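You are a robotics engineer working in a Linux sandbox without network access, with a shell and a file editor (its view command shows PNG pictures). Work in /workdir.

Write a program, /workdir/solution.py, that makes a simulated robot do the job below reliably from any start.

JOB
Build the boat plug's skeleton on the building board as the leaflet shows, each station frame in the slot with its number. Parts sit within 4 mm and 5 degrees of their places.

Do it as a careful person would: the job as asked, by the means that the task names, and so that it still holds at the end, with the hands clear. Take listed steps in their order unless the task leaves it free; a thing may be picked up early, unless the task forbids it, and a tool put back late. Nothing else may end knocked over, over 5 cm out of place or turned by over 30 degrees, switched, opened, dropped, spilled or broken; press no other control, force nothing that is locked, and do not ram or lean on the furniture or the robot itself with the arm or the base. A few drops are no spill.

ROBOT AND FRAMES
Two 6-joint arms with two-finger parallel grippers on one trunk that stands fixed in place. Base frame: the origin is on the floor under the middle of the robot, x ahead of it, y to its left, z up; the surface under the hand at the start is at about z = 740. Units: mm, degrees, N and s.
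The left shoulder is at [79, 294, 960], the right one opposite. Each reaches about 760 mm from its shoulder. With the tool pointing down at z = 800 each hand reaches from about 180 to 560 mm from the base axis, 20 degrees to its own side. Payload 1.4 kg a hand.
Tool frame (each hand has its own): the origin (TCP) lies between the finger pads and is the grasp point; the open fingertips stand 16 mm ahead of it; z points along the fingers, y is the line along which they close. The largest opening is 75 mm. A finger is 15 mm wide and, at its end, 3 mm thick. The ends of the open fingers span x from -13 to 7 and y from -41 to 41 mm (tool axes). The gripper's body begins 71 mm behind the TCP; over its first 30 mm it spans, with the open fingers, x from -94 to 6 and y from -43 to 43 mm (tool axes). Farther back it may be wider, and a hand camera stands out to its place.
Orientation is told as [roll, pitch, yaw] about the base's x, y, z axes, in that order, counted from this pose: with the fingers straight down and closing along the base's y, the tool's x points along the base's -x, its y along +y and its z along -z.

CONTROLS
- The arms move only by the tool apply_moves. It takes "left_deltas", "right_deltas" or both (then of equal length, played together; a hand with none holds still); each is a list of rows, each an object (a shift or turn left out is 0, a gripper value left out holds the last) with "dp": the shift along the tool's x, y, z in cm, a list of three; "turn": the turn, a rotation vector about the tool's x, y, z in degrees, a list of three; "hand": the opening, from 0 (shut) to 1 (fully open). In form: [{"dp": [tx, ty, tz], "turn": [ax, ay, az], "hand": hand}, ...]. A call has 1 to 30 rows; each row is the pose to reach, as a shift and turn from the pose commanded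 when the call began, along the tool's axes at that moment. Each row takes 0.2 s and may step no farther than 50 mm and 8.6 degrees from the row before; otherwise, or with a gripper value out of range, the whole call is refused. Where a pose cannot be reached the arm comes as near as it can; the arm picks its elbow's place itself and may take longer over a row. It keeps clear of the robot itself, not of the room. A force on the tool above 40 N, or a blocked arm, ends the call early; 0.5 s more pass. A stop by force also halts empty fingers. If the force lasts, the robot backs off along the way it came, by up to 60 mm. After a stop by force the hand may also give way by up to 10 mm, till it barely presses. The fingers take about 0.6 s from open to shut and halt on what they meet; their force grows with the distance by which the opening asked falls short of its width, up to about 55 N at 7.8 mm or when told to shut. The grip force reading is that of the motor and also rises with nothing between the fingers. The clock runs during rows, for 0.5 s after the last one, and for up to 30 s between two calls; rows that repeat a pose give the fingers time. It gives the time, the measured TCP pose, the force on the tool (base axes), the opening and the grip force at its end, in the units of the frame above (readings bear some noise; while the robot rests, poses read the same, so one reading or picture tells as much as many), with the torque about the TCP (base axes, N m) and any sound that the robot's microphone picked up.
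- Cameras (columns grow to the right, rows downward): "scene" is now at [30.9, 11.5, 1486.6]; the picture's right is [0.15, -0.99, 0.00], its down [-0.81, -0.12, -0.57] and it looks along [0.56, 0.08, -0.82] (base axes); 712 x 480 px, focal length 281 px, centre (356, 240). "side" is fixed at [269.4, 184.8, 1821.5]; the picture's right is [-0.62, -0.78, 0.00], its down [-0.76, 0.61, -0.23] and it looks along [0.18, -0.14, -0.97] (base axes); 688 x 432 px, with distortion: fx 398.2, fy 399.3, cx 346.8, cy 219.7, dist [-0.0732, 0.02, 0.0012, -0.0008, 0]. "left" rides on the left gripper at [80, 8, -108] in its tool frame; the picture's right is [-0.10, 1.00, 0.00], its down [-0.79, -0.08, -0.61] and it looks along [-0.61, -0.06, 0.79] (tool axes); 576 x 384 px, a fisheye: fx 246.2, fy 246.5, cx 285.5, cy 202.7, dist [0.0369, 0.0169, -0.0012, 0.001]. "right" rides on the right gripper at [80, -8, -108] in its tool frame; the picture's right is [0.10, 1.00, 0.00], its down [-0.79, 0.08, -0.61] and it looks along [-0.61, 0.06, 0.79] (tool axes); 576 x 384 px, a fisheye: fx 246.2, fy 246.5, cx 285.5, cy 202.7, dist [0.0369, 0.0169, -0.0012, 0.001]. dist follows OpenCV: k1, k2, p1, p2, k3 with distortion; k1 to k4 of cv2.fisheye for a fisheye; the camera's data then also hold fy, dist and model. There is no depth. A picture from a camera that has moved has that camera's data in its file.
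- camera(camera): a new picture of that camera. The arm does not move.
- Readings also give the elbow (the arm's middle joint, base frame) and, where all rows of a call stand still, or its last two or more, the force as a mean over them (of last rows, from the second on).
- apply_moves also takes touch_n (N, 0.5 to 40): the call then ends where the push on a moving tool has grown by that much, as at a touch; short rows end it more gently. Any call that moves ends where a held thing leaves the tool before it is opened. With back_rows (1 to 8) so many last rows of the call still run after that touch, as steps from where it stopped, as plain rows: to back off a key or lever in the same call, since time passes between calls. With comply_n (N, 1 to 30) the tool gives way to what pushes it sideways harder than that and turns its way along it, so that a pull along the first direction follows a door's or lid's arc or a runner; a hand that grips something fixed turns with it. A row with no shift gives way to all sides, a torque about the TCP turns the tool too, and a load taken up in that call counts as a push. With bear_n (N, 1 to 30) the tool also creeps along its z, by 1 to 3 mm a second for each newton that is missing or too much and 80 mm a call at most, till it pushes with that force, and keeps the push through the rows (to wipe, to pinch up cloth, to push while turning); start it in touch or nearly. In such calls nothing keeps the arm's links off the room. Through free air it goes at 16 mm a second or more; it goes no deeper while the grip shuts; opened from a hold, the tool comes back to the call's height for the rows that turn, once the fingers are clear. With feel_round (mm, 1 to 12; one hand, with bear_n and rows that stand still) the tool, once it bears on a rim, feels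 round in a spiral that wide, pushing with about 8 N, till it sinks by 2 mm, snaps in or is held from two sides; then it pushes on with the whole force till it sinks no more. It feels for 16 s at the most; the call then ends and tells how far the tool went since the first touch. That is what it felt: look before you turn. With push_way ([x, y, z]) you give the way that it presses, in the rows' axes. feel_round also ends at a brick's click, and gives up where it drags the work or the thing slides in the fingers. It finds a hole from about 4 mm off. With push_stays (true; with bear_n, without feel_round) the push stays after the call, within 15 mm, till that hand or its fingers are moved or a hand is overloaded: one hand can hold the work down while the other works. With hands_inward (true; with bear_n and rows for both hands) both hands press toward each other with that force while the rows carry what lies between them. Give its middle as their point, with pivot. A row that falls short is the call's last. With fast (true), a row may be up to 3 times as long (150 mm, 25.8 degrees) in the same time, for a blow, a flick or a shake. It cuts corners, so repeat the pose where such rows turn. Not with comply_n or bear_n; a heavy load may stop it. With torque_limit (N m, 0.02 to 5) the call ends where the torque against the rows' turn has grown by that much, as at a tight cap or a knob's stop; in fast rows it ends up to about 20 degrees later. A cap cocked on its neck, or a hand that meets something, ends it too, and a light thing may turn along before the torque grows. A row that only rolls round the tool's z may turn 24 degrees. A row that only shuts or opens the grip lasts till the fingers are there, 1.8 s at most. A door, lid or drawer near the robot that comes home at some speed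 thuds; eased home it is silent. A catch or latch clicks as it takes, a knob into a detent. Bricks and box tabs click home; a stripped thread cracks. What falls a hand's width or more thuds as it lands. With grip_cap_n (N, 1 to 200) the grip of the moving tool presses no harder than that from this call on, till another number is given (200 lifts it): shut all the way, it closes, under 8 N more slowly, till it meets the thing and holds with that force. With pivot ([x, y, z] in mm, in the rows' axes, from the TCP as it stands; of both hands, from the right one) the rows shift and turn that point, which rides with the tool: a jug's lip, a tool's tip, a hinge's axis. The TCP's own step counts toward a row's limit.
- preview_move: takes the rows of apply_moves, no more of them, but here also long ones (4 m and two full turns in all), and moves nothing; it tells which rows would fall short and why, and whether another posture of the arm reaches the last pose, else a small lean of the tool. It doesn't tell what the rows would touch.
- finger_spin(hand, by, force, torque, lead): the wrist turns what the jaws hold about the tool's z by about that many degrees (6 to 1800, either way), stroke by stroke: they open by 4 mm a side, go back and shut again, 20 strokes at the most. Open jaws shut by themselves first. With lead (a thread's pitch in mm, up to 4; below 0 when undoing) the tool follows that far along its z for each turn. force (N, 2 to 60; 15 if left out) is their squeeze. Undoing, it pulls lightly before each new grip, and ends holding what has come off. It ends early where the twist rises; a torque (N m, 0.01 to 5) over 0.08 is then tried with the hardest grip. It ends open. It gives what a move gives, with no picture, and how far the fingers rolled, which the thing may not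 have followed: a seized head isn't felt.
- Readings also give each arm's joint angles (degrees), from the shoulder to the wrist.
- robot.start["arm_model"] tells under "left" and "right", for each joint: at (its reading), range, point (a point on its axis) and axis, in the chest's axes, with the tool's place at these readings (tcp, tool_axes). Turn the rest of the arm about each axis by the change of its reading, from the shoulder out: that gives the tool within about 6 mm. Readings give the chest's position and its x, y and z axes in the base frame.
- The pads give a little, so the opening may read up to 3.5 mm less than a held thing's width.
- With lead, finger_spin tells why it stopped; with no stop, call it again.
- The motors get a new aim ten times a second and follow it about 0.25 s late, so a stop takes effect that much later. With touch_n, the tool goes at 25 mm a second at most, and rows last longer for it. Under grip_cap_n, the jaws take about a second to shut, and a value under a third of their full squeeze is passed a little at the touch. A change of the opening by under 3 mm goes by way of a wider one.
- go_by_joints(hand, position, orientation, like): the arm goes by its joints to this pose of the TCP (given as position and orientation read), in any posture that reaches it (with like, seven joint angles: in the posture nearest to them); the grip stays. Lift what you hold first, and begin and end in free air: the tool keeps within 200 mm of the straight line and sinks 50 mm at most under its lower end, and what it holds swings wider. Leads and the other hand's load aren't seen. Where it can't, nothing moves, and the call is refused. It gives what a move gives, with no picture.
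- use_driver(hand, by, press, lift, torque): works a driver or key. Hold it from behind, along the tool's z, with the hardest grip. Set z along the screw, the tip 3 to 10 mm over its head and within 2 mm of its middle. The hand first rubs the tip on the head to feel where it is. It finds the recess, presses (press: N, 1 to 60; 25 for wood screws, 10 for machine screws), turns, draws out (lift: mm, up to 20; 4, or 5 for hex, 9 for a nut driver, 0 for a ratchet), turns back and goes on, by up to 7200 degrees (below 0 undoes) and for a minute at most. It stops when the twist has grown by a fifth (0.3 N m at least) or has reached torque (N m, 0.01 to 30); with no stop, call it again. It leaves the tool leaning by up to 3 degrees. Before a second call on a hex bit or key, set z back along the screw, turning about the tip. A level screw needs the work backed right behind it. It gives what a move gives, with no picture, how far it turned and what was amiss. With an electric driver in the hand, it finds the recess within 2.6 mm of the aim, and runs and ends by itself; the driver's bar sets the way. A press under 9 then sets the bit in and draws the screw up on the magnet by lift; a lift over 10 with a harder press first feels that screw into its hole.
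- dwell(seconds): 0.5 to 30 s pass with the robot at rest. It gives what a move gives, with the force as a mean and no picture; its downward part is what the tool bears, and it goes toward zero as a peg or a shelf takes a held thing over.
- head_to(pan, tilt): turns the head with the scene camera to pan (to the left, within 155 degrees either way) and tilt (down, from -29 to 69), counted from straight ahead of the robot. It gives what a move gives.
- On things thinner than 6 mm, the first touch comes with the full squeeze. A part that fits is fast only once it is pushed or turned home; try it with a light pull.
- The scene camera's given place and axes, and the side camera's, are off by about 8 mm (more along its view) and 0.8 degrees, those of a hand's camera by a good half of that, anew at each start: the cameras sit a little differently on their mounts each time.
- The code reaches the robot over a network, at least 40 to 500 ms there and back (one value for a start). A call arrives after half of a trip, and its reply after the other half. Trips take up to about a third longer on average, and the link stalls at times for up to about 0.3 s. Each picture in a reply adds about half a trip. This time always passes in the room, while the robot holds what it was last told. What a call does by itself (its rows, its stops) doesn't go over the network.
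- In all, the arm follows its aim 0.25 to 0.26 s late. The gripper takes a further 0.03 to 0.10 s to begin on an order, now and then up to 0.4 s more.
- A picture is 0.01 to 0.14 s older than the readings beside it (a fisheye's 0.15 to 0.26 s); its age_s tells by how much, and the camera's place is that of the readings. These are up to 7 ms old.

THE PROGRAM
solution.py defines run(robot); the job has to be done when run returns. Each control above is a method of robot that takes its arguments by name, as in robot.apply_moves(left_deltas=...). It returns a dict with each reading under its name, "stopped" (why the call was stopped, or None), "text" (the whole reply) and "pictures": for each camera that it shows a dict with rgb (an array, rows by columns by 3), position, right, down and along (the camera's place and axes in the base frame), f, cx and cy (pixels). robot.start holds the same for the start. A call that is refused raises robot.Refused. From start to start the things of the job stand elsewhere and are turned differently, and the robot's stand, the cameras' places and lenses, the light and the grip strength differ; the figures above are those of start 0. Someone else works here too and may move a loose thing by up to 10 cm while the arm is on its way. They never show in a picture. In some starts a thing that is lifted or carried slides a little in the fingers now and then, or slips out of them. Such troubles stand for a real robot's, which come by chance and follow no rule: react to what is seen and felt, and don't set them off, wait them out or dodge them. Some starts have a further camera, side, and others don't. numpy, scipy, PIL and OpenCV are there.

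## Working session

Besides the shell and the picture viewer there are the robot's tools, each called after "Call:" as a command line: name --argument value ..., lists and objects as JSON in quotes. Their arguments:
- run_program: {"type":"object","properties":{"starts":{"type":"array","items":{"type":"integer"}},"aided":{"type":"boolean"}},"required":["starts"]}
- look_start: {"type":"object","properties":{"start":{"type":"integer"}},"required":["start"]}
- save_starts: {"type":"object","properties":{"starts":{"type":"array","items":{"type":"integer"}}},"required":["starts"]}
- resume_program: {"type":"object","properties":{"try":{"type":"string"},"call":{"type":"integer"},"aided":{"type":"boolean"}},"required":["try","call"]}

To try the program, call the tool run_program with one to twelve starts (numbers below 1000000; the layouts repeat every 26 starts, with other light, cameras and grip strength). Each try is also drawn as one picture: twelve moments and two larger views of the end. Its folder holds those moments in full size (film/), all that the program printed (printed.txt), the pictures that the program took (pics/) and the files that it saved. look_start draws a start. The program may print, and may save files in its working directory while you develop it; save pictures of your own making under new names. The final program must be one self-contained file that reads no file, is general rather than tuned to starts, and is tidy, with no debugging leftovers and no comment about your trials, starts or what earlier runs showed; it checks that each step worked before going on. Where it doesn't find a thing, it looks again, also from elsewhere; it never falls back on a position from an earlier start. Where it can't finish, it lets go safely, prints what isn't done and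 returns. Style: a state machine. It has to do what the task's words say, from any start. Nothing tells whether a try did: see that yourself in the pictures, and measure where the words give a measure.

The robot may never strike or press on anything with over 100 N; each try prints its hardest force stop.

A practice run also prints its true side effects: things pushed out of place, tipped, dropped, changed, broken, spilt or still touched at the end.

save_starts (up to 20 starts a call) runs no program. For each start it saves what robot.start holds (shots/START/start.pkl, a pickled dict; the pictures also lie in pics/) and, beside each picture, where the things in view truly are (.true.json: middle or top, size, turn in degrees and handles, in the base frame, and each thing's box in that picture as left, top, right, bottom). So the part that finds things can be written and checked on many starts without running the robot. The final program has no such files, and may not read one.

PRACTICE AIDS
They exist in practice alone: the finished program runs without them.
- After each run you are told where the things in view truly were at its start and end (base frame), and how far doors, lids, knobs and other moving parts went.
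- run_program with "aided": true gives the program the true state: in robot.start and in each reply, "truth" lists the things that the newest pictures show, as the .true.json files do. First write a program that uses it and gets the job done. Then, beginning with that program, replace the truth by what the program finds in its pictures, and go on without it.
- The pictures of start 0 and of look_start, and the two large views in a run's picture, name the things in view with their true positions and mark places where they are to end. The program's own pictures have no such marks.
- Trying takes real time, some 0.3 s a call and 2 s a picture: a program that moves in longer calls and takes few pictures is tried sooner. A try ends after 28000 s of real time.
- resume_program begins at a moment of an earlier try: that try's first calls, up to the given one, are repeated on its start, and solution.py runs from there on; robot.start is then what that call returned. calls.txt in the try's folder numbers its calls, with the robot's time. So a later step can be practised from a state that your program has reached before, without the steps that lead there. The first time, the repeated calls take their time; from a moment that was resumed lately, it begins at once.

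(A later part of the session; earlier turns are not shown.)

```bash
cd /workdir; cat src/g_plan.py
```

```text
# ---------------------------------------------------------------------------
# Parts, grips and planning
# ---------------------------------------------------------------------------

X_AXIS, Y_AXIS, Z_AXIS = np.eye(3)
ALL_ROUND = range(-180, 180, 10)
PAD = np.array([0.0, 0.0, 9.0])
FULL_OPENING, MEETING_GAP = 75.0, 110.0
DECK = (166, 436, 852)
GAPS = (2, 6, 12, 24)
GAP_COSTS = np.array([np.inf, 7, 2.5, 0.5, 0])


class Setback(Exception):
    """Something did not go as planned."""


@dataclasses.dataclass
class Grips:
    """Ways to hold a part: the tool's pose on the part before and after the fingers close."""

    entry: np.ndarray
    hold: np.ndarray
    width: np.ndarray
    opening: np.ndarray
    cost: np.ndarray

    def __getitem__(self, index):
        return Grips(*(field[index] for field in vars(self).values()))

    @staticmethod
    def joined(some):
        return Grips(*(np.concatenate(field) for field in zip(*(vars(grips).values() for grips in some))))


def grips_at(shape, pinches, angles=ALL_ROUND, rooms=(22,)):
    """Grips round some pinches (point, closing axis, width, cost) at which only the pads meet the part.

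    The fingers come open by each of `rooms` beyond the width.
    """
    found = []
    for (point, axis, width, cost), sign, room in itertools.product(pinches, (1, -1), rooms):
        ahead = -X_AXIS if axis[2] else -UP
        R = np.c_[np.cross(sign * axis, ahead), sign * axis, ahead] @ about(1, np.array(angles))
        holds, opening = pose(point - R @ PAD, R), min(width + room, FULL_OPENING)
        x, y, z = np.moveaxis(carry(inv(holds), shape.cloud(10 if len(rooms) == 1 else 3)), -1, 0)
        back, outer = (np.interp(z, FINGER[:, 0], FINGER[:, k]) for k in (1, 3))
        gaps = np.maximum.reduce([z - 16, x - 6, back - x, np.abs(y) - opening / 2 - outer])
        gaps = np.where(np.abs(y) > width / 2 + 3, gaps, np.inf).min(1)
        palm = ((z < -50) & (x > -102) & (x < 15)) | ((z < -82) & (x > 0) & (x < 108))
        free, costs = (gaps > 1) & ~palm.any(1), cost + (22 - room) / 4 + np.maximum(5 - gaps, 0)
        found.append(Grips(holds, holds, np.full(len(holds), width), np.full(len(holds), opening), costs)[free])
    return Grips.joined(found)


def askew(grips, T, turns):
    """Grips that come at a free-standing part a little off square; it turns to the pads as they close."""
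    pads = grips.hold[:, :3, :] @ np.r_[PAD, 1]
    upright = np.tile(T[2, :3], (len(pads), 1))
    level = unit(np.cross(grips.hold[:, :3, 1], upright))
    variants = []
    for axes, angle in [(upright, a) for a in turns] + [(level, a) for a in (-21, -14, -7, 7, 14, 21)]:
        R = Rotation.from_rotvec(axes * angle, degrees=True).as_matrix()
        entry = pose(pads - (R @ pads[..., None])[..., 0], R) @ grips.hold
        wider, cost = (0.7 * abs(angle), abs(angle) / 5) if axes is upright else (0, angle ** 2 / 50)
        variants.append(dataclasses.replace(grips, entry=entry, cost=grips.cost + 3 + cost,
                                            opening=np.minimum(grips.opening + wider, FULL_OPENING)))
    return Grips.joined(variants)


class Part:
    """A part of the kit. `pose` is where it was last seen; `depth` is how far it goes into its seat.

    Its `grips` can put it into the seat; its `spare_grips` only pick it up when it has fallen over.
    """

    def __init__(self, name, shape, colour, depth, pinches, spare_pinches, angles=ALL_ROUND):
        self.name, self.shape, self.colour, self.depth = name, shape, colour, depth
        self.grips = grips_at(shape, pinches, angles)
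        self.spare_grips = grips_at(shape, spare_pinches, rooms=(22, 9))
        self.foot = shape.vertices[shape.vertices[:, 2] < 0.1]
        self.slender, self.flat = shape.high[1] > 100, pinches[0][2] < 20
        self.pose, self.slotted, self.seated, self.fallen = None, False, False, False
        self.failed_entries, self.misses = [], 0

    def slide(self, distance):
        """The step by which a slender part slides along its own length."""
        bend = STRINGER_BEND * (self.shape is STRINGER)
        return np.array([-bend * distance ** 2, distance, 0, 0, 0, math.degrees(2 * bend * distance)])

    def distrust(self, grips):
        """What these grips cost for being like some that have failed."""
        return sum(4 * (np.abs(grips.entry - entry) < (0.3, 0.3, 0.3, 10)).all((1, 2)) for entry in self.failed_entries)


def make_frame(k):
    faces = (-3.5, 3.5)
    lobe = side_notch(k)[0] - KEEL_GAP / 2
    spare = [((0, y, z), X_AXIS, 60, 0) for y in faces for z in (6, 10)]
    spare += [((s * (KEEL_GAP + lobe) / 2, y, FRAME_SIZES[k][1] / 2 + 28), X_AXIS, lobe, 3) for s in (1, -1) for y in faces]
    spare += [((x, 0, z), Y_AXIS, 12, 2) for x, z in ((0, 12), (-38, 29), (38, 29), (-18, 58), (18, 58))]
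    pinches = [((x, 0, z), Y_AXIS, 12, abs(x) / 3) for x in (0, -12, 12, -24, 24) for z in (33, 43)]
    return Part(f"frame {k + 1}", FRAMES[k], "brown", 17, pinches, spare)


def make_strips():
    """The two stringers and the keel batten."""
    stops, leans, faces = np.arange(-124, 125, 4), range(-60, 61, 5), (-3, 3)
    across = {y: unit(np.array([1, 2 * STRINGER_BEND * y, 0])) for y in stops}
    pinches = [((-STRINGER_BEND * y * y, y, z), across[y], 12, abs(y) / 20 + (z - 9)) for y in stops for z in (9, 11.5)]
    spare = [((x - STRINGER_BEND * y * y, y, 7), Z_AXIS, 14, abs(y) / 20) for y in stops[::6] for x in faces]
    strips = [Part("stringer", STRINGER, "pine", 31, pinches, spare, leans) for _ in range(2)]
    pinches = [((0, y, z), X_AXIS, 12, abs(y) / 20 + (z - 12) / 3) for y in stops for z in (12, 17) if abs(y) + 8 * z < 230]
    heights = {y: np.interp(y, *BATTEN_TOP.T) for y in (-110, -80, -55, -5, 34, 60, 85, 110)}
    spare = [((x, y, h / 2), Z_AXIS, h, abs(y) / 20) for y, h in heights.items() for x in faces]
    spare += [((0, y, 6), X_AXIS, 12, abs(y) / 20) for y in heights]
    return strips + [Part("keel batten", BATTEN, "mahogany", 28, pinches, spare, leans)]


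def make_parts():
    faces = (-3.5, 3.5)
    bow = Part("bow block", BOW, "green", 17, [((0, -8.1, z), Y_AXIS, 50, abs(z - 36) / 4) for z in (34, 38, 43)],
               [((0, y, 9), X_AXIS, 27.6, 0) for y in (-6, 6)] + [((x, 0, 9), Y_AXIS, 34, 0) for x in (-5, 5)]
               + [((0, 8, 33), Z_AXIS, 66, 4)])
    stern = Part("stern block", STERN, "green", 17,
                 [((x, 0, z), Y_AXIS, 30, abs(x) / 10) for x in (0, -20, 20) for z in (36, 44)],
                 [((0, y, 9), X_AXIS, 50, 0) for y in (-6, 6)] + [((0, y, 33), Z_AXIS, 65, 4) for y in (-4, 4)]
                 + [((x, 0, z), Y_AXIS, 30, 1) for x, z in ((0, 11), (-36, 30), (36, 30))])
    rudder = Part("rudder", RUDDER, "blue", 12, [((0, y, z), X_AXIS, 12, abs(y) / 8) for y in (3, 8) for z in (18, 26)],
                  [((x, 11, 21), Z_AXIS, 42, 0) for x in faces] + [((x, 0, 7), Y_AXIS, 37.8, 0) for x in faces])
    fin = Part("fin", FIN, "red", 12, [((0, y, z), X_AXIS, 12, abs(y) / 8) for y in (0, -12, 12, 24) for z in (22, 32)],
               [((x, y, 27.5), Z_AXIS, 55, abs(y) / 20) for x in faces for y in (-2, 12, 26)])
    return [bow, stern, *map(make_frame, range(len(FRAMES))), *make_strips(), rudder, fin]


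@dataclasses.dataclass(eq=False)
class Step:
    """A place to fill with one of some parts. It is told in the frame of the board, or of the part in `base`."""

    choice: list
    place: np.ndarray
    base: "Step" = None
    filled: Part = None


def make_steps(parts):
    """The leaflet's steps in their order."""
    bow, stern, *frames, first, second, batten, rudder, fin = parts
    notch, keel = SLOT_FLOOR + SIDE_NOTCH, Step([batten], pose((0, 0, SLOT_FLOOR + KEEL_NOTCH)))
    return [Step([bow], pose((0, BOW_POCKET, SLOT_FLOOR))), Step([stern], pose((0, STERN_POCKET, SLOT_FLOOR))),
            *(Step([frame], pose((0, y, SLOT_FLOOR))) for frame, y in zip(frames, STATIONS)),
            Step([first, second], pose((55.9, -1.3, notch), (0, 0, -2.97))),
            Step([first, second], pose((-55.9, -1.3, notch), (0, 0, 182.97))),
            keel, Step([rudder], pose((0, np.mean(RUDDER_PINS), 14)), keel),
            Step([fin], pose((0, np.mean(FIN_PINS), 28)), keel)]


class Obstacles:
    """Height maps of what stands on the table, grown by each of the gaps."""

    def __init__(self, things):
        top = np.zeros(GRID_SIZE, np.float32)
        for shape, T in things:
            points = carry(T, shape.cloud(1.5 if shape is not LEAFLET else 4))
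            np.maximum.at(top, cells(points), points[:, 2].astype(np.float32))
        self.heights = np.dstack([grown(top, gap) + gap for gap in GAPS])

    def room(self, points, floor=TABLE + 0.9):
        """For each cloud of points, how many of the gaps it keeps."""
        clear = (points[..., 2:] > self.heights[cells(points)]).all(-2).sum(-1)
        return clear * (points[..., 2].min(-1) > floor)

    def rise(self, points, deck_edge):
        """For each cloud of points, how far it has to rise to keep the widest gap."""
        ground = np.where(points[..., 0] < deck_edge, DECK[2], TABLE) + GAPS[-1]
        return (np.maximum(ground, self.heights[cells(points)][..., -1]) + 1 - points[..., 2]).max(-1)


def body_room(points):
    """As Obstacles.room, for the robot's own deck and the feet of its arms."""
    x, y, z = points[..., 0], np.abs(points[..., 1]), points[..., 2]
    deck = np.maximum.reduce([x - DECK[0], y - DECK[1], z - DECK[2]])
    feet = np.maximum(np.hypot(x - 60, y - 300) - 62, z - 1040)
    return np.searchsorted(GAPS, np.minimum(deck, feet).min(-1))


def lift_height(part, T, tools):
    """How far the tool rises from a grip to have its tips above the part, or the part out of its seat."""
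    top = carry(T, part.shape.vertices)[:, 2].max()
    return np.maximum(top - tools[..., 2, :] @ (0, 0, 16, 1) + 16, part.depth + 14)


def hovering(part, T, tools):
    """The poses, clear of the part, from which the open fingers go straight on to these."""
    return backed(tools, np.minimum(lift_height(part, T, tools) / np.maximum(-tools[..., 2, 2], 0.1), 90))


def lean_of(T):
    """The angle between a tool's or a camera's z and straight down."""
    return np.degrees(np.arccos(np.clip(-T[..., 2, 2], -1, 1)))


def reach_costs(calibration, part, T, tools):
    """What it costs the arm to get to these tool poses; infinite where it cannot."""
    postures, margin = calibration.joints(tools)
    for clear in (shifted(tools, UP * lift_height(part, T, tools)[..., None]), hovering(part, T, tools)):
        margin = np.minimum(margin, calibration.joints(clear)[1] + 2)
    lean, gaze = lean_of(tools), lean_of(tools @ calibration.nominal)
    cost = 0.4 * np.maximum(14 - margin, 0) + 0.03 * lean + 0.3 * np.maximum(lean - 42, 0) + 0.08 * np.maximum(gaze - 52, 0)
    cost += 0.02 * np.maximum(54 - postures[..., 2], 0) ** 2
    return np.where((margin > 3) & (lean < 82), cost, np.inf)


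def with_room(cost, calibration, tools, openings, obstacles):
    """The costs of some tool poses, with those of tight room round the gripper added."""
    for opening in np.unique(openings[np.isfinite(cost)]):
        cloud = gripper_cloud(opening)
        chosen = np.flatnonzero(np.isfinite(cost) & (openings == opening))
        for some in np.array_split(chosen, 1 + len(chosen) // 200):
            as_read = forward(calibration.side, calibration.joints(tools[some])[0])
            cost[some] += GAP_COSTS[obstacles.room(carry(tools[some], cloud))]
            cost[some] += GAP_COSTS[body_room(carry(as_read, cloud))] / 2
    return cost


@dataclasses.dataclass
class Plan:
    """One move of a part: to its seat (`final`), to a spot on the table, or into the other hand's `next_grip`."""

    cost: float
    hand: str
    part: Part
    grip: Grips
    target: np.ndarray
    final: bool = False
    next_grip: Grips = None


def cheapest(plans):
    return min((plan for plan in plans if plan and np.isfinite(plan.cost)), key=lambda plan: plan.cost, default=None)


class Planner:
    """Chooses the hand and grip for a part and, where one grip will not do, a way to change grips.

    A part that is not yet `due` is only stood aside.
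    """

    RELAY_COST, MEETING_COST = 14, 36

    def __init__(self, calibrations, part, goal, due, obstacles, area):
        self.calibrations, self.part, self.goal, self.due = calibrations, part, goal, due
        self.obstacles, self.area = obstacles, area

    def leaving(self, hand, grips, T):
        calibration, tools = self.calibrations[hand], T @ grips.hold
        return with_room(reach_costs(calibration, self.part, T, tools), calibration, tools,
                         np.minimum(grips.width + 12, grips.opening), self.obstacles)

    def taking(self, hand, grips, T):
        calibration, tools = self.calibrations[hand], T @ grips.entry
        cost = grips.cost + self.part.distrust(grips) + reach_costs(calibration, self.part, T, tools)
        return with_room(cost, calibration, tools, grips.opening, self.obstacles)

    def plan(self):
        """The cheapest plan from where the part lies, or None."""
        part, best = self.part, None
        grips, choices = part.grips, [part.grips]
        if not part.slotted and (part.flat or not part.fallen):
            turns = () if part.shape is BOW else (-40, -20, 20, 40)
            choices.append(askew(grips[::3 if part.slender else 1], part.pose, turns))
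        choices.append(dataclasses.replace(grips, opening=grips.width + 8, cost=grips.cost + 4))
        for grips in choices + [part.spare_grips] * part.fallen:
            if best is None or best.cost > 2.5 * self.RELAY_COST:
                takings = {hand: (grips, self.taking(hand, grips, part.pose)) for hand in SIDES}
                best = cheapest([best, self.onward(takings, grips is not part.spare_grips)])
        return best

    def onward(self, takings, to_seat, passing=True):
        """The cheapest plan that starts with one of these grips, given for each hand with their costs."""
        takings = {hand: (grips[np.isfinite(cost)], cost[np.isfinite(cost)])
                   for hand, (grips, cost) in takings.items() if np.isfinite(cost).any()}
        best = cheapest(self.seatings(takings)) if to_seat and self.due else None
        for least, plans in [(self.RELAY_COST + 4, self.relays)] + [(self.MEETING_COST + 8, self.meetings)] * passing:
            if takings and (best is None or best.cost > least):
                best = cheapest([best, *plans(takings)])
        return best

    def seatings(self, takings):
        for hand, (grips, cost) in takings.items():
            cost = cost + self.leaving(hand, grips, self.goal)
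            yield Plan(cost.min(), hand, self.part, grips[cost.argmin()], self.goal, True)

    def spots(self, attitude):
        """Poses of the part on free table, turned about the vertical from an attitude, with the cost of tight room."""
        (x0, y0), (x1, y1) = self.area
        shape = self.part.shape
        grid = np.stack(np.meshgrid(np.arange(x0, x1, 10), np.arange(y0, y1, 20), np.arange(0, 360, 15)), -1).reshape(-1, 3)
        poses = pose(np.c_[grid[:, :2], np.full(len(grid), TABLE)], about(2, grid[:, 2])) @ attitude
        corners = carry(poses, list(itertools.product(*zip(shape.low, shape.high))))[..., :2]
        poses = poses[((corners > (x0, y0)) & (corners < (x1, y1))).all((1, 2))]
        poses = np.random.default_rng(0).permutation(poses)[:5000]
        room = np.concatenate([self.obstacles.room(carry(some, shape.cloud(10)), 0)
                               for some in np.array_split(poses, 20)])
        return poses[room > 1], 1.5 * GAP_COSTS[room[room > 1]]

    @staticmethod
    def shortlist(grips, cost, count=18):
        """The cheapest grips, mixed from those that face one way and the other."""
        facing = np.round(grips.hold[:, :3, 1] * 0.8) @ (1, 3, 9) + 27 * np.round(grips.hold[:, :3, 2] * 1.3) @ (1, 5, 25)
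        order = np.argsort(cost)
        rank = np.array([np.sum(facing[order[:n]] == facing[k]) for n, k in enumerate(order[:600])])
        chosen = order[:600][np.argsort(cost[order[:600]] + 0.8 * rank)[:count]]
        chosen = chosen[np.isfinite(cost[chosen])]
        return grips[chosen], cost[chosen]

    def relays(self, takings):
        part, (spots, spot_cost) = self.part, self.spots(pose(turn=UP * yaw_of(self.goal)))
        firsts = {hand: self.shortlist(*taking) for hand, taking in takings.items()}
        seconds = {hand: self.shortlist(part.grips, part.grips.cost + self.leaving(hand, part.grips, self.goal))
                   for hand in SIDES}
        seconds = {hand: choice for hand, choice in seconds.items() if len(choice[1])}
        if not seconds or not len(spots):
            return []
        rough = spot_cost + sum(
            np.min([(cost + reach_costs(self.calibrations[hand], part, spots[0], spots[:, None] @ grips.hold)).min(1)
                    for hand, (grips, cost) in choices.items()], 0) for choices in (firsts, seconds))
        plans = []
        for n in np.argsort(rough)[:60]:
            if not np.isfinite(rough[n]) or (plans and rough[n] + self.RELAY_COST > min(p.cost for p in plans)):
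                break
            rest = min((cost - grips.cost + self.taking(hand, grips, spots[n])).min()
                       for hand, (grips, cost) in seconds.items())
            for hand, (grips, cost) in firsts.items():
                cost = cost + self.leaving(hand, grips, spots[n]) + rest + spot_cost[n] + self.RELAY_COST
                plans.append(Plan(cost.min(), hand, part, grips[cost.argmin()], spots[n]))
        return plans

    def layings(self, hand, grip):
        """Plans that lay a load down on free table as it is held; the flatter it lies, the cheaper."""
        shape, calibration = self.part.shape, self.calibrations[hand]
        for lean in range(-50, 51, 10):
            attitude = tool_pose(np.zeros(3), (0, lean, 0)) @ inv(grip.hold)
            middle, low = carry(attitude, shape.middle), carry(attitude, shape.vertices)[:, 2].min()
            spots, cost = (field[:500] for field in self.spots(shifted(attitude, -np.r_[middle[:2], low])))
            if len(spots):
                cost = cost + middle[2] - low + np.maximum(self.area[0, 0] + 80 - spots[:, 0, 3], 0) / 10
                cost += reach_costs(calibration, self.part, spots[0], spots @ grip.hold)
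                cost = with_room(cost, calibration, spots @ grip.hold, np.full(len(cost), grip.opening), self.obstacles)
                yield Plan(cost.min(), hand, self.part, grip, spots[cost.argmin()])

    def meetings(self, takings):
        """Plans that pass the part to the other hand in the air."""
        part = self.part
        standing = np.where(lean_of(part.grips.hold) < 45, self.RELAY_COST + 6, np.inf)
        for hand, taking in takings.items():
            seconds = part.grips[::7 if part.slender else 1]
            rest = part.grips.cost + np.minimum(self.leaving(OTHER_HAND[hand], part.grips, self.goal), standing)
            rest = rest[::7 if part.slender else 1] + part.distrust(seconds)
            seconds, rest = seconds[np.isfinite(rest)], rest[np.isfinite(rest)]
            clouds = carry(seconds.hold, gripper_cloud(seconds.opening[0]))
            firsts, costs = self.shortlist(*taking, 10)
            for n, cost in enumerate(costs):
                grip = firsts[n]
                held = cKDTree(carry(grip.hold, gripper_cloud(round(grip.width + 5))))
                apart = held.query(clouds, distance_upper_bound=30)[0].min(1)
                wrists = np.linalg.norm((backed(seconds.hold, 170) - backed(grip.hold, 170))[:, :3, 3], axis=1)
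                close = 2 * GAP_COSTS[np.searchsorted(GAPS, apart - 4) * (wrists > 200)]
                yield self.meeting(hand, grip, *self.shortlist(seconds, cost + rest + close + self.MEETING_COST))

    def meeting(self, hand, grip, seconds, costs):
        """The best place for one hand to hold the part out, and the other to take it by one of `seconds`."""
        giver, taker = self.calibrations[hand], self.calibrations[OTHER_HAND[hand]]
        draws = np.random.default_rng(0).uniform((270, -90, 890, -85, -60, -170), (420, 90, 990, 30, 50, 60), (1500, 6))
        tools = tool_pose(draws[:, :3], draws[:, 3:] * (giver.side, 1, giver.side))
        poses, others = tools @ inv(grip.hold), (tools @ inv(grip.hold))[:, None] @ seconds.hold

        def strain(calibration, T):
            margin = np.minimum(calibration.joints(T)[1], calibration.joints(backed(T, MEETING_GAP))[1] + 5)
            return np.where(margin > 8, 0.3 * np.maximum(25 - margin, 0) + (lean_of(T) / 40) ** 2, np.inf)

        def way_in(calibration, T):
            return np.linspace(park_posture(calibration.side), calibration.joints(backed(T, MEETING_GAP))[0], 10)

        total = costs + strain(giver, tools)[:, None] + strain(taker, others)
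        for n, k in zip(*np.unravel_index(np.argsort(total, axis=None)[:60], total.shape)):
            if not np.isfinite(total[n, k]):
                break
            points = np.r_[carry(poses[n], self.part.shape.cloud(10)), carry(tools[n], gripper_cloud(FULL_OPENING)),
                           carry(others[n, k], gripper_cloud(FULL_OPENING))]
            sides = ((giver, tools[n]), (taker, others[n, k]))
            gap = min(arms_gap(a.side, way_in(a, A), b.joints(B)[0]).min() for (a, A), (b, B) in (sides, sides[::-1]))
            if gap > 0 and min(self.obstacles.room(points), body_room(points)) == len(GAPS):
                return Plan(total[n, k], hand, self.part, grip, poses[n], next_grip=seconds[k])
        return None
```

```bash
cd /workdir; cat src/h_move.py
```

```text
# ---------------------------------------------------------------------------
# Moving an arm
# ---------------------------------------------------------------------------

SLACK = np.array([0.12, 0.25, -0.4, 0.6, 0.6, 0.6])
CALL_ROWS = 30


class Link:
    """The robot with its latest readings. A call that is refused or stopped is a setback."""

    def __init__(self, robot):
        self.robot, self.readings, self.arms = robot, robot.start, []

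    def call(self, control, **arguments):
        try:
            reply = getattr(self.robot, control)(**arguments)
        except self.robot.Refused as reason:
            raise Setback(f"{control} was refused: {reason}") from None
        if "left_position" in reply:
            self.readings = reply
        if reply.get("stopped"):
            for arm in self.arms:
                arm.aim, arm.parked = arm.posture, False
            raise Setback(reply["stopped"].split(";")[0])
        return reply

    def picture(self, camera):
        return Picture(self.call("camera", camera=camera)["pictures"][camera])


def swings(size, count=6):
    """Shrinking swings to and fro; they leave the joints in the middle of their friction."""
    return np.outer(np.repeat(np.linspace(size, 0.7, count) * (-1) ** np.arange(count), 2), SLACK)


class Arm:
    """One arm. `aim` is the posture last asked for; `held` is the pose in its camera of `load`, taken by `grip`."""

    def __init__(self, link, hand):
        self.link, self.hand, self.side = link, hand, SIDES[hand]
        start = link.readings
        told = Picture(start["pictures"][hand]).told
        self.calibration = Calibration(self.side, inv(read_pose(start, hand)) @ told)
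        self.aim, self.parked, self.calibrated = self.posture, False, False
        self.load = self.held = self.grip = None
        link.arms.append(self)

    @property
    def posture(self):
        return joints_for(self.side, read_pose(self.link.readings, self.hand))

    @property
    def width(self):
        return float(self.link.readings[self.hand + "_width"])

    @property
    def tool(self):
        return self.calibration.tool(self.posture)

    @property
    def hold(self):
        """The tool's pose on its load."""
        return inv(self.calibration.mount() @ self.held)

    @property
    def load_pose(self):
        return self.tool @ inv(self.hold)

    def slack(self, shift, turn):
        """The spread of the load's pose if it may have slid and turned so much between the pads."""
        return spread_at(spread_of(shift, 0.5, shift, 0.5, turn, 0.5), inv(self.hold @ pose(PAD)))

    def shapes(self):
        return [(shape, self.tool) for shape in gripper_shapes(round(self.width))]

    def send(self, postures, opening=None, **options):
        """Runs one call's rows."""
        steps = [between(forward(self.side, self.aim), T) for T in forward(self.side, np.array(postures))]
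        rows = [{"dp": (step[:3] / 10).tolist(), "turn": step[3:].tolist()} for step in steps]
        if opening is not None:
            rows[0]["hand"] = float(opening / FULL_OPENING)
        self.link.call("apply_moves", **{self.hand + "_deltas": rows}, **options)
        self.aim, self.parked = postures[-1], False

    def play(self, postures, opening=None):
        """Runs through some postures, a row each."""
        while len(postures):
            turns = np.abs(np.diff([self.aim, *postures[:CALL_ROWS]], axis=0)).sum(1).cumsum()
            count = max(1, np.sum(turns < 170))
            self.send(postures[:count], opening)
            postures = postures[count:]
            lag = between(forward(self.side, self.aim), forward(self.side, self.posture))
            if np.linalg.norm(lag * (1, 1, 1, 4, 4, 4)) > 45:
                self.aim = self.posture
                raise Setback(f"the {self.hand} arm fell short")

    def take_reading_for_aim(self, play=0.0):
        """Where the tool has come to rest, give or take some play, tells of the position that was asked for."""
        T = forward(self.side, self.aim)
        miss = (forward(self.side, self.posture) - T)[:3, 3]
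        self.aim = joints_for(self.side, shifted(T, miss * (1 - play ** 2 / (miss @ miss + play ** 2 + 1e-9))))
        return np.linalg.norm(miss)

    def paced(self, way, stride, ramp=()):
        """Rows along a way of postures, the tool going so many mm in each; shorter ones at its ends, by `ramp`."""
        fine = np.concatenate([np.linspace(a, b, 2 + int(np.abs(b - a).max() / 3))[1:] for a, b in zip(way, way[1:])])
        fine = np.r_[way[:1], fine]
        tools = forward(self.side, fine)
        steps = inv(tools[:-1]) @ tools[1:]
        turns = np.degrees(Rotation.from_matrix(steps[:, :3, :3]).magnitude())
        gone = np.cumsum(np.r_[0, np.maximum(np.linalg.norm(steps[:, :3, 3], axis=1), 5.6 * turns)])
        ramp = np.r_[0, ramp] * min(stride, gone[-1] / 2)
        inner = np.linspace(ramp[-1], gone[-1] - ramp[-1], 2 + int((gone[-1] - 2 * ramp[-1]) / stride))
        marks = np.r_[ramp[:-1], inner, gone[-1] - ramp[-2::-1]][1:]
        return list(np.array([np.interp(marks, gone, column) for column in fine.T]).T)

    def line(self, T, stride=10.0):
        """Postures that take the tool straight to the true pose T."""
        here = self.calibration.tool(self.aim)
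        step = between(here, T)
        count = 1 + int(max(np.linalg.norm(step[:3]), 5.6 * np.linalg.norm(step[3:])) / stride)
        postures, margins = self.calibration.joints(np.array([nudged(here, step * k / count) for k in range(1, count + 1)]))
        if margins.min() < -1:
            raise Setback(f"the {self.hand} arm cannot go straight there")
        return list(postures)

    def glide(self, T, opening=None, stride=10.0):
        postures = self.line(T, stride)
        self.play(postures + postures[-1:], opening)

    def settle(self, postures, size=1.8):
        """Runs through the postures and comes to rest at the last; gives by how many mm it has missed it."""
        *_, before, q = self.aim, *postures
        braking = [q + share * (before - q) for share in (0.5, 0.2, 0)]
        self.play(postures[:-1] + braking + list(q + swings(size)) + [q])
        return self.take_reading_for_aim(play=2.0)

    def press(self, force, rows, radii=(0, 0), correction=SAME):
        """Bears straight down for some rows, after a correction, circling out to radii in x and y and in again."""
        count, here = np.arange(rows), self.calibration.tool(self.aim)
        shares = np.interp(count / rows, (0, 0.15, 0.45, 0.95), (0, 0.7, 1, 0))
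        shifts = shares[:, None] * np.c_[radii[0] * np.cos(1.1 * count), radii[1] * np.sin(1.1 * count), 0 * count]
        postures = self.calibration.joints(shifted(correction @ here, shifts))[0]
        if postures[:, 2].min() < JOINT_LOW[2]:
            raise Setback(f"the {self.hand} arm is too far stretched to press")
        postures[:-1] += np.outer(np.resize((1, 1, -1, -1), rows - 1), SLACK)
        self.send(list(postures), bear_n=force, push_way=(-self.tool[2, :3]).tolist())
        self.take_reading_for_aim()

    def shift(self, shift):
        goal = self.within_reach(shifted(self.calibration.tool(self.aim), shift))
        self.play(self.paced([self.aim, goal], 12))

    def set_opening(self, opening):
        self.play([self.aim], min(opening, FULL_OPENING))

    def close_on(self, part, T, grip):
        """Goes on to a grip of the part at T, and takes it."""
        entry = T @ grip.entry
        if self.settle(self.line(entry), size=1.4) > 6:
            self.aim = self.posture
            raise Setback(f"the fingers do not get round the {part.name}")
        self.set_opening(0)
        if not grip.width - 5 < self.width < grip.width + 3:
            raise Setback(f"the fingers missed the {part.name}")
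        hold = nudged(grip.hold, between(entry, self.tool) * (1, 0, 1, 0, 1, 0))
        self.load, self.held, self.grip = part, inv(hold @ self.calibration.mount()), grip

    def let_go(self):
        self.load = None
        self.set_opening(min(self.grip.width + 12, self.grip.opening))

    def check_hold(self):
        """Notes a load that has slipped out as fallen; tells whether the hand holds one."""
        if self.load and self.width < self.grip.width - 5:
            self.load.pose, self.load.slotted, self.load.fallen = None, False, True
            self.load = None
        return self.load is not None

    def get_clear(self):
        """Lifts a load; or opens a little and draws back along the fingers."""
        if self.check_hold():
            self.shift(50 * UP)
        elif np.abs(self.aim - park_posture(self.side)).max() > 10:
            self.set_opening(self.width + 10)
            self.shift(-60 * self.tool[:3, 2])

    def within_reach(self, T):
        """A posture for the pose T, drawn in toward the shoulder as far as needed."""
        inward = unit(np.array([60 - T[0, 3], 300 * self.side - T[1, 3], 0]))
        postures = self.calibration.joints(np.array([shifted(T, inward * pull) for pull in range(0, 250, 8)]))[0]
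        q = postures[np.argmax(postures[:, 2] > JOINT_LOW[2] + 5)]
        return np.clip(q, JOINT_LOW + 3, JOINT_HIGH - 3)

    def cloud(self, opening):
        """Points on the gripper and its load, in the tool's frame."""
        points = gripper_cloud(round(opening))
        if self.load is None:
            return points
        return np.r_[points, carry(inv(self.hold), self.load.shape.cloud(5))]

    def high_way(self, goal, height):
        """Postures that rise to a height over the table, cross over, and sink to the posture `goal`."""
        sides = []
        for q in (self.aim, goal):
            T = self.calibration.tool(q)
            rise = TABLE + height - T[2, 3]
            sides.append([q] + [self.within_reach(shifted(T, UP * rise * share)) for share in (0.5, 1) if rise > 5])
        return sides[0] + sides[1][::-1]

    def low_way(self, goal, obstacles, lane):
        """Postures that take the load close over what lies beneath: toward the robot as far as x = lane,
        along the table while it turns, and from there to its goal."""
        middle, cloud = carry(inv(self.hold), [self.load.shape.middle]), self.cloud(self.width)
        first, last = carry(self.calibration.tool(np.array([self.aim, goal])), middle)[:, 0]
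        corners = np.array([first, *np.minimum((first, last), (lane, np.inf, np.inf)), last])
        legs = np.linspace(0, 3, 76)
        tools = self.calibration.tool(self.aim + np.clip(legs - 1, 0, 1)[:, None] * (goal - self.aim))
        places = np.array([np.interp(legs, range(4), column) for column in corners.T]).T * (1, 1, 0)
        tools = shifted(tools, places - carry(tools, middle)[:, 0])
        points = carry(tools, cloud)
        way = np.cumsum(np.r_[0, np.linalg.norm(np.diff(points, axis=0), axis=-1).max(1)])
        heights = obstacles.rise(points, DECK[0] + 12 + (self.tool - forward(self.side, self.posture))[0, 3])
        heights[[0, -1]] = np.maximum(heights[[0, -1]], (first[2], last[2]))
        heights = (heights - 0.8 * np.abs(way - way[:, None])).max(1)
        return [self.aim, *(self.within_reach(shifted(T, UP * z)) for T, z in zip(tools, heights)), goal]

    def tightness(self, way, obstacles, cloud):
        """What a way costs for its length and, far more, for passing close by things."""
        postures = np.array(self.paced(way, 12))
        tools = self.calibration.tool(postures)
        room = np.minimum(obstacles.room(carry(tools, cloud)), 1 + body_room(carry(forward(self.side, postures), cloud)))
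        gone = np.cumsum(np.r_[0, np.linalg.norm(np.diff(tools[:, :3, 3], axis=0), axis=1)])
        wanted = np.searchsorted(GAPS, 0.45 * np.minimum(gone, gone[-1] - gone))
        return np.sum(np.maximum(wanted - room, 0) ** 2) + 5 * np.sum(room == 0) + gone[-1] / 400

    def route(self, goal, obstacles, opening=None, lanes=()):
        """The rows that lead to the posture `goal`. A load keeps low, in the first of `lanes` that is not too tight."""
        cloud = self.cloud(max(self.width, opening or 0))
        ways = [self.low_way(goal, obstacles, lane) for lane in lanes]
        ways += [self.high_way(goal, height) for height in (0, 100, 140, 180, 220, 260, 300)]
        costs = [self.tightness(way, obstacles, cloud) + 6 * min(n, len(lanes)) for n, way in enumerate(ways)]
        return self.paced(ways[np.argmin(costs)], 25 if self.load else 42, ramp=(0.2, 0.55))

    def travel(self, goal, obstacles, opening=None, lanes=()):
        self.play(self.route(goal, obstacles, opening, lanes) + [goal] * 3, opening)

    def outlook(self, worker, T, things):
        """A posture from which the camera sees the broad side of the other arm's load at T; or None."""
        shape, tool = worker.load.shape, T @ worker.hold
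        points = carry(T, shape.vertices[::1 + len(shape.vertices) // 30])
        draws = np.random.default_rng(0).uniform((-330, -150, 80, -20, -35, -100), (30, 330, 230, 20, 15, 50), (20000, 6))
        draws *= (1, self.side, 1, self.side, 1, self.side)
        tools = tool_pose(draws[:, :3] + (*points.mean(0)[:2], TABLE), draws[:, 3:])
        postures, margins = self.calibration.joints(tools)
        cameras = tools @ self.calibration.mount()
        rays = points - cameras[:, None, :3, 3]
        worth = np.abs(rays @ tool[:3, 1]) / (np.sum(rays ** 2, -1) + 150 ** 2)
        rays = unit(rays @ cameras[:, :3, :3])
        worth *= (np.abs(rays[..., 0]) < 0.8) & (np.abs(rays[..., 1]) < 0.55) & (rays[..., 2] > 0.55)
        working = np.array([worker.calibration.joints(shifted(tool, UP * rise))[0] for rise in (0, 50)])
        usable = (margins > 10) & (arms_gap(self.side, postures[:, None], working).min(1) > 35)
        obstacles, cloud = Obstacles(things + [(shape, T)]), gripper_cloud(FULL_OPENING)
        hands = [(s, tool) for s in gripper_shapes(round(worker.width))]
        choices = []
        for n in np.argsort(-worth.mean(1) * usable)[:300]:
            way = np.linspace(self.aim, postures[n], 12)
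            if (usable[n] and obstacles.room(carry(tools[n], cloud)) == len(GAPS)
                    and body_room(carry(forward(self.side, postures[n]), cloud)) == len(GAPS)
                    and arms_gap(self.side, way[:, None], working).min() > 25):
                scene = [(s, inv(cameras[n]) @ B) for s, B in things + hands + [(s, tools[n]) for s in gripper_shapes(FULL_OPENING)]]
                free = cast(rays[n], scene, UP)[0] > np.linalg.norm(points - cameras[n, :3, 3], axis=1) - 3
                choices.append(((worth[n] * free).mean(), n))
                if len(choices) == 60:
                    break
        return postures[max(choices)[1]] if choices else None

    def looks_at(self, point, obstacles, count=4):
        """Postures from which the camera sees a point from close by, each from another side."""
        draws = np.random.default_rng(0).uniform((-45, -60, -100, 170), (45, 25, 100, 240), (3000, 4))
        tools = tool_pose(np.zeros((len(draws), 3)), draws[:, :3])
        cameras = tools @ self.calibration.mount()
        lines = cameras[:, :3, :3] @ unit(np.array([0, -0.35, 1]))
        tools = shifted(tools, point - draws[:, 3:] * lines - cameras[:, :3, 3])
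        postures, margins = self.calibration.joints(tools)
        cloud = gripper_cloud(FULL_OPENING)[::3]
        room = np.minimum(obstacles.room(carry(tools, cloud)), body_room(carry(forward(self.side, postures), cloud)))
        usable = np.flatnonzero((margins > 8) & (room == len(GAPS)))
        chosen = sorted(usable, key=lambda n: lines[n, 2])[:1]
        while 0 < len(chosen) < count:
            steep = usable[lines[usable, 2] < max(-0.7, lines[chosen[0], 2] + 0.25)]
            chosen.append(steep[(lines[steep] @ lines[chosen].T).max(1).argmin()])
        return sorted(postures[chosen], key=lambda q: q[5])

    def park(self, obstacles):
        if not self.parked:
            position, angles = park_pose(self.side)
            self.play(self.route(park_posture(self.side), obstacles))
            self.link.call("go_by_joints", hand=self.hand, position=position, orientation=angles)
            self.parked = True
```

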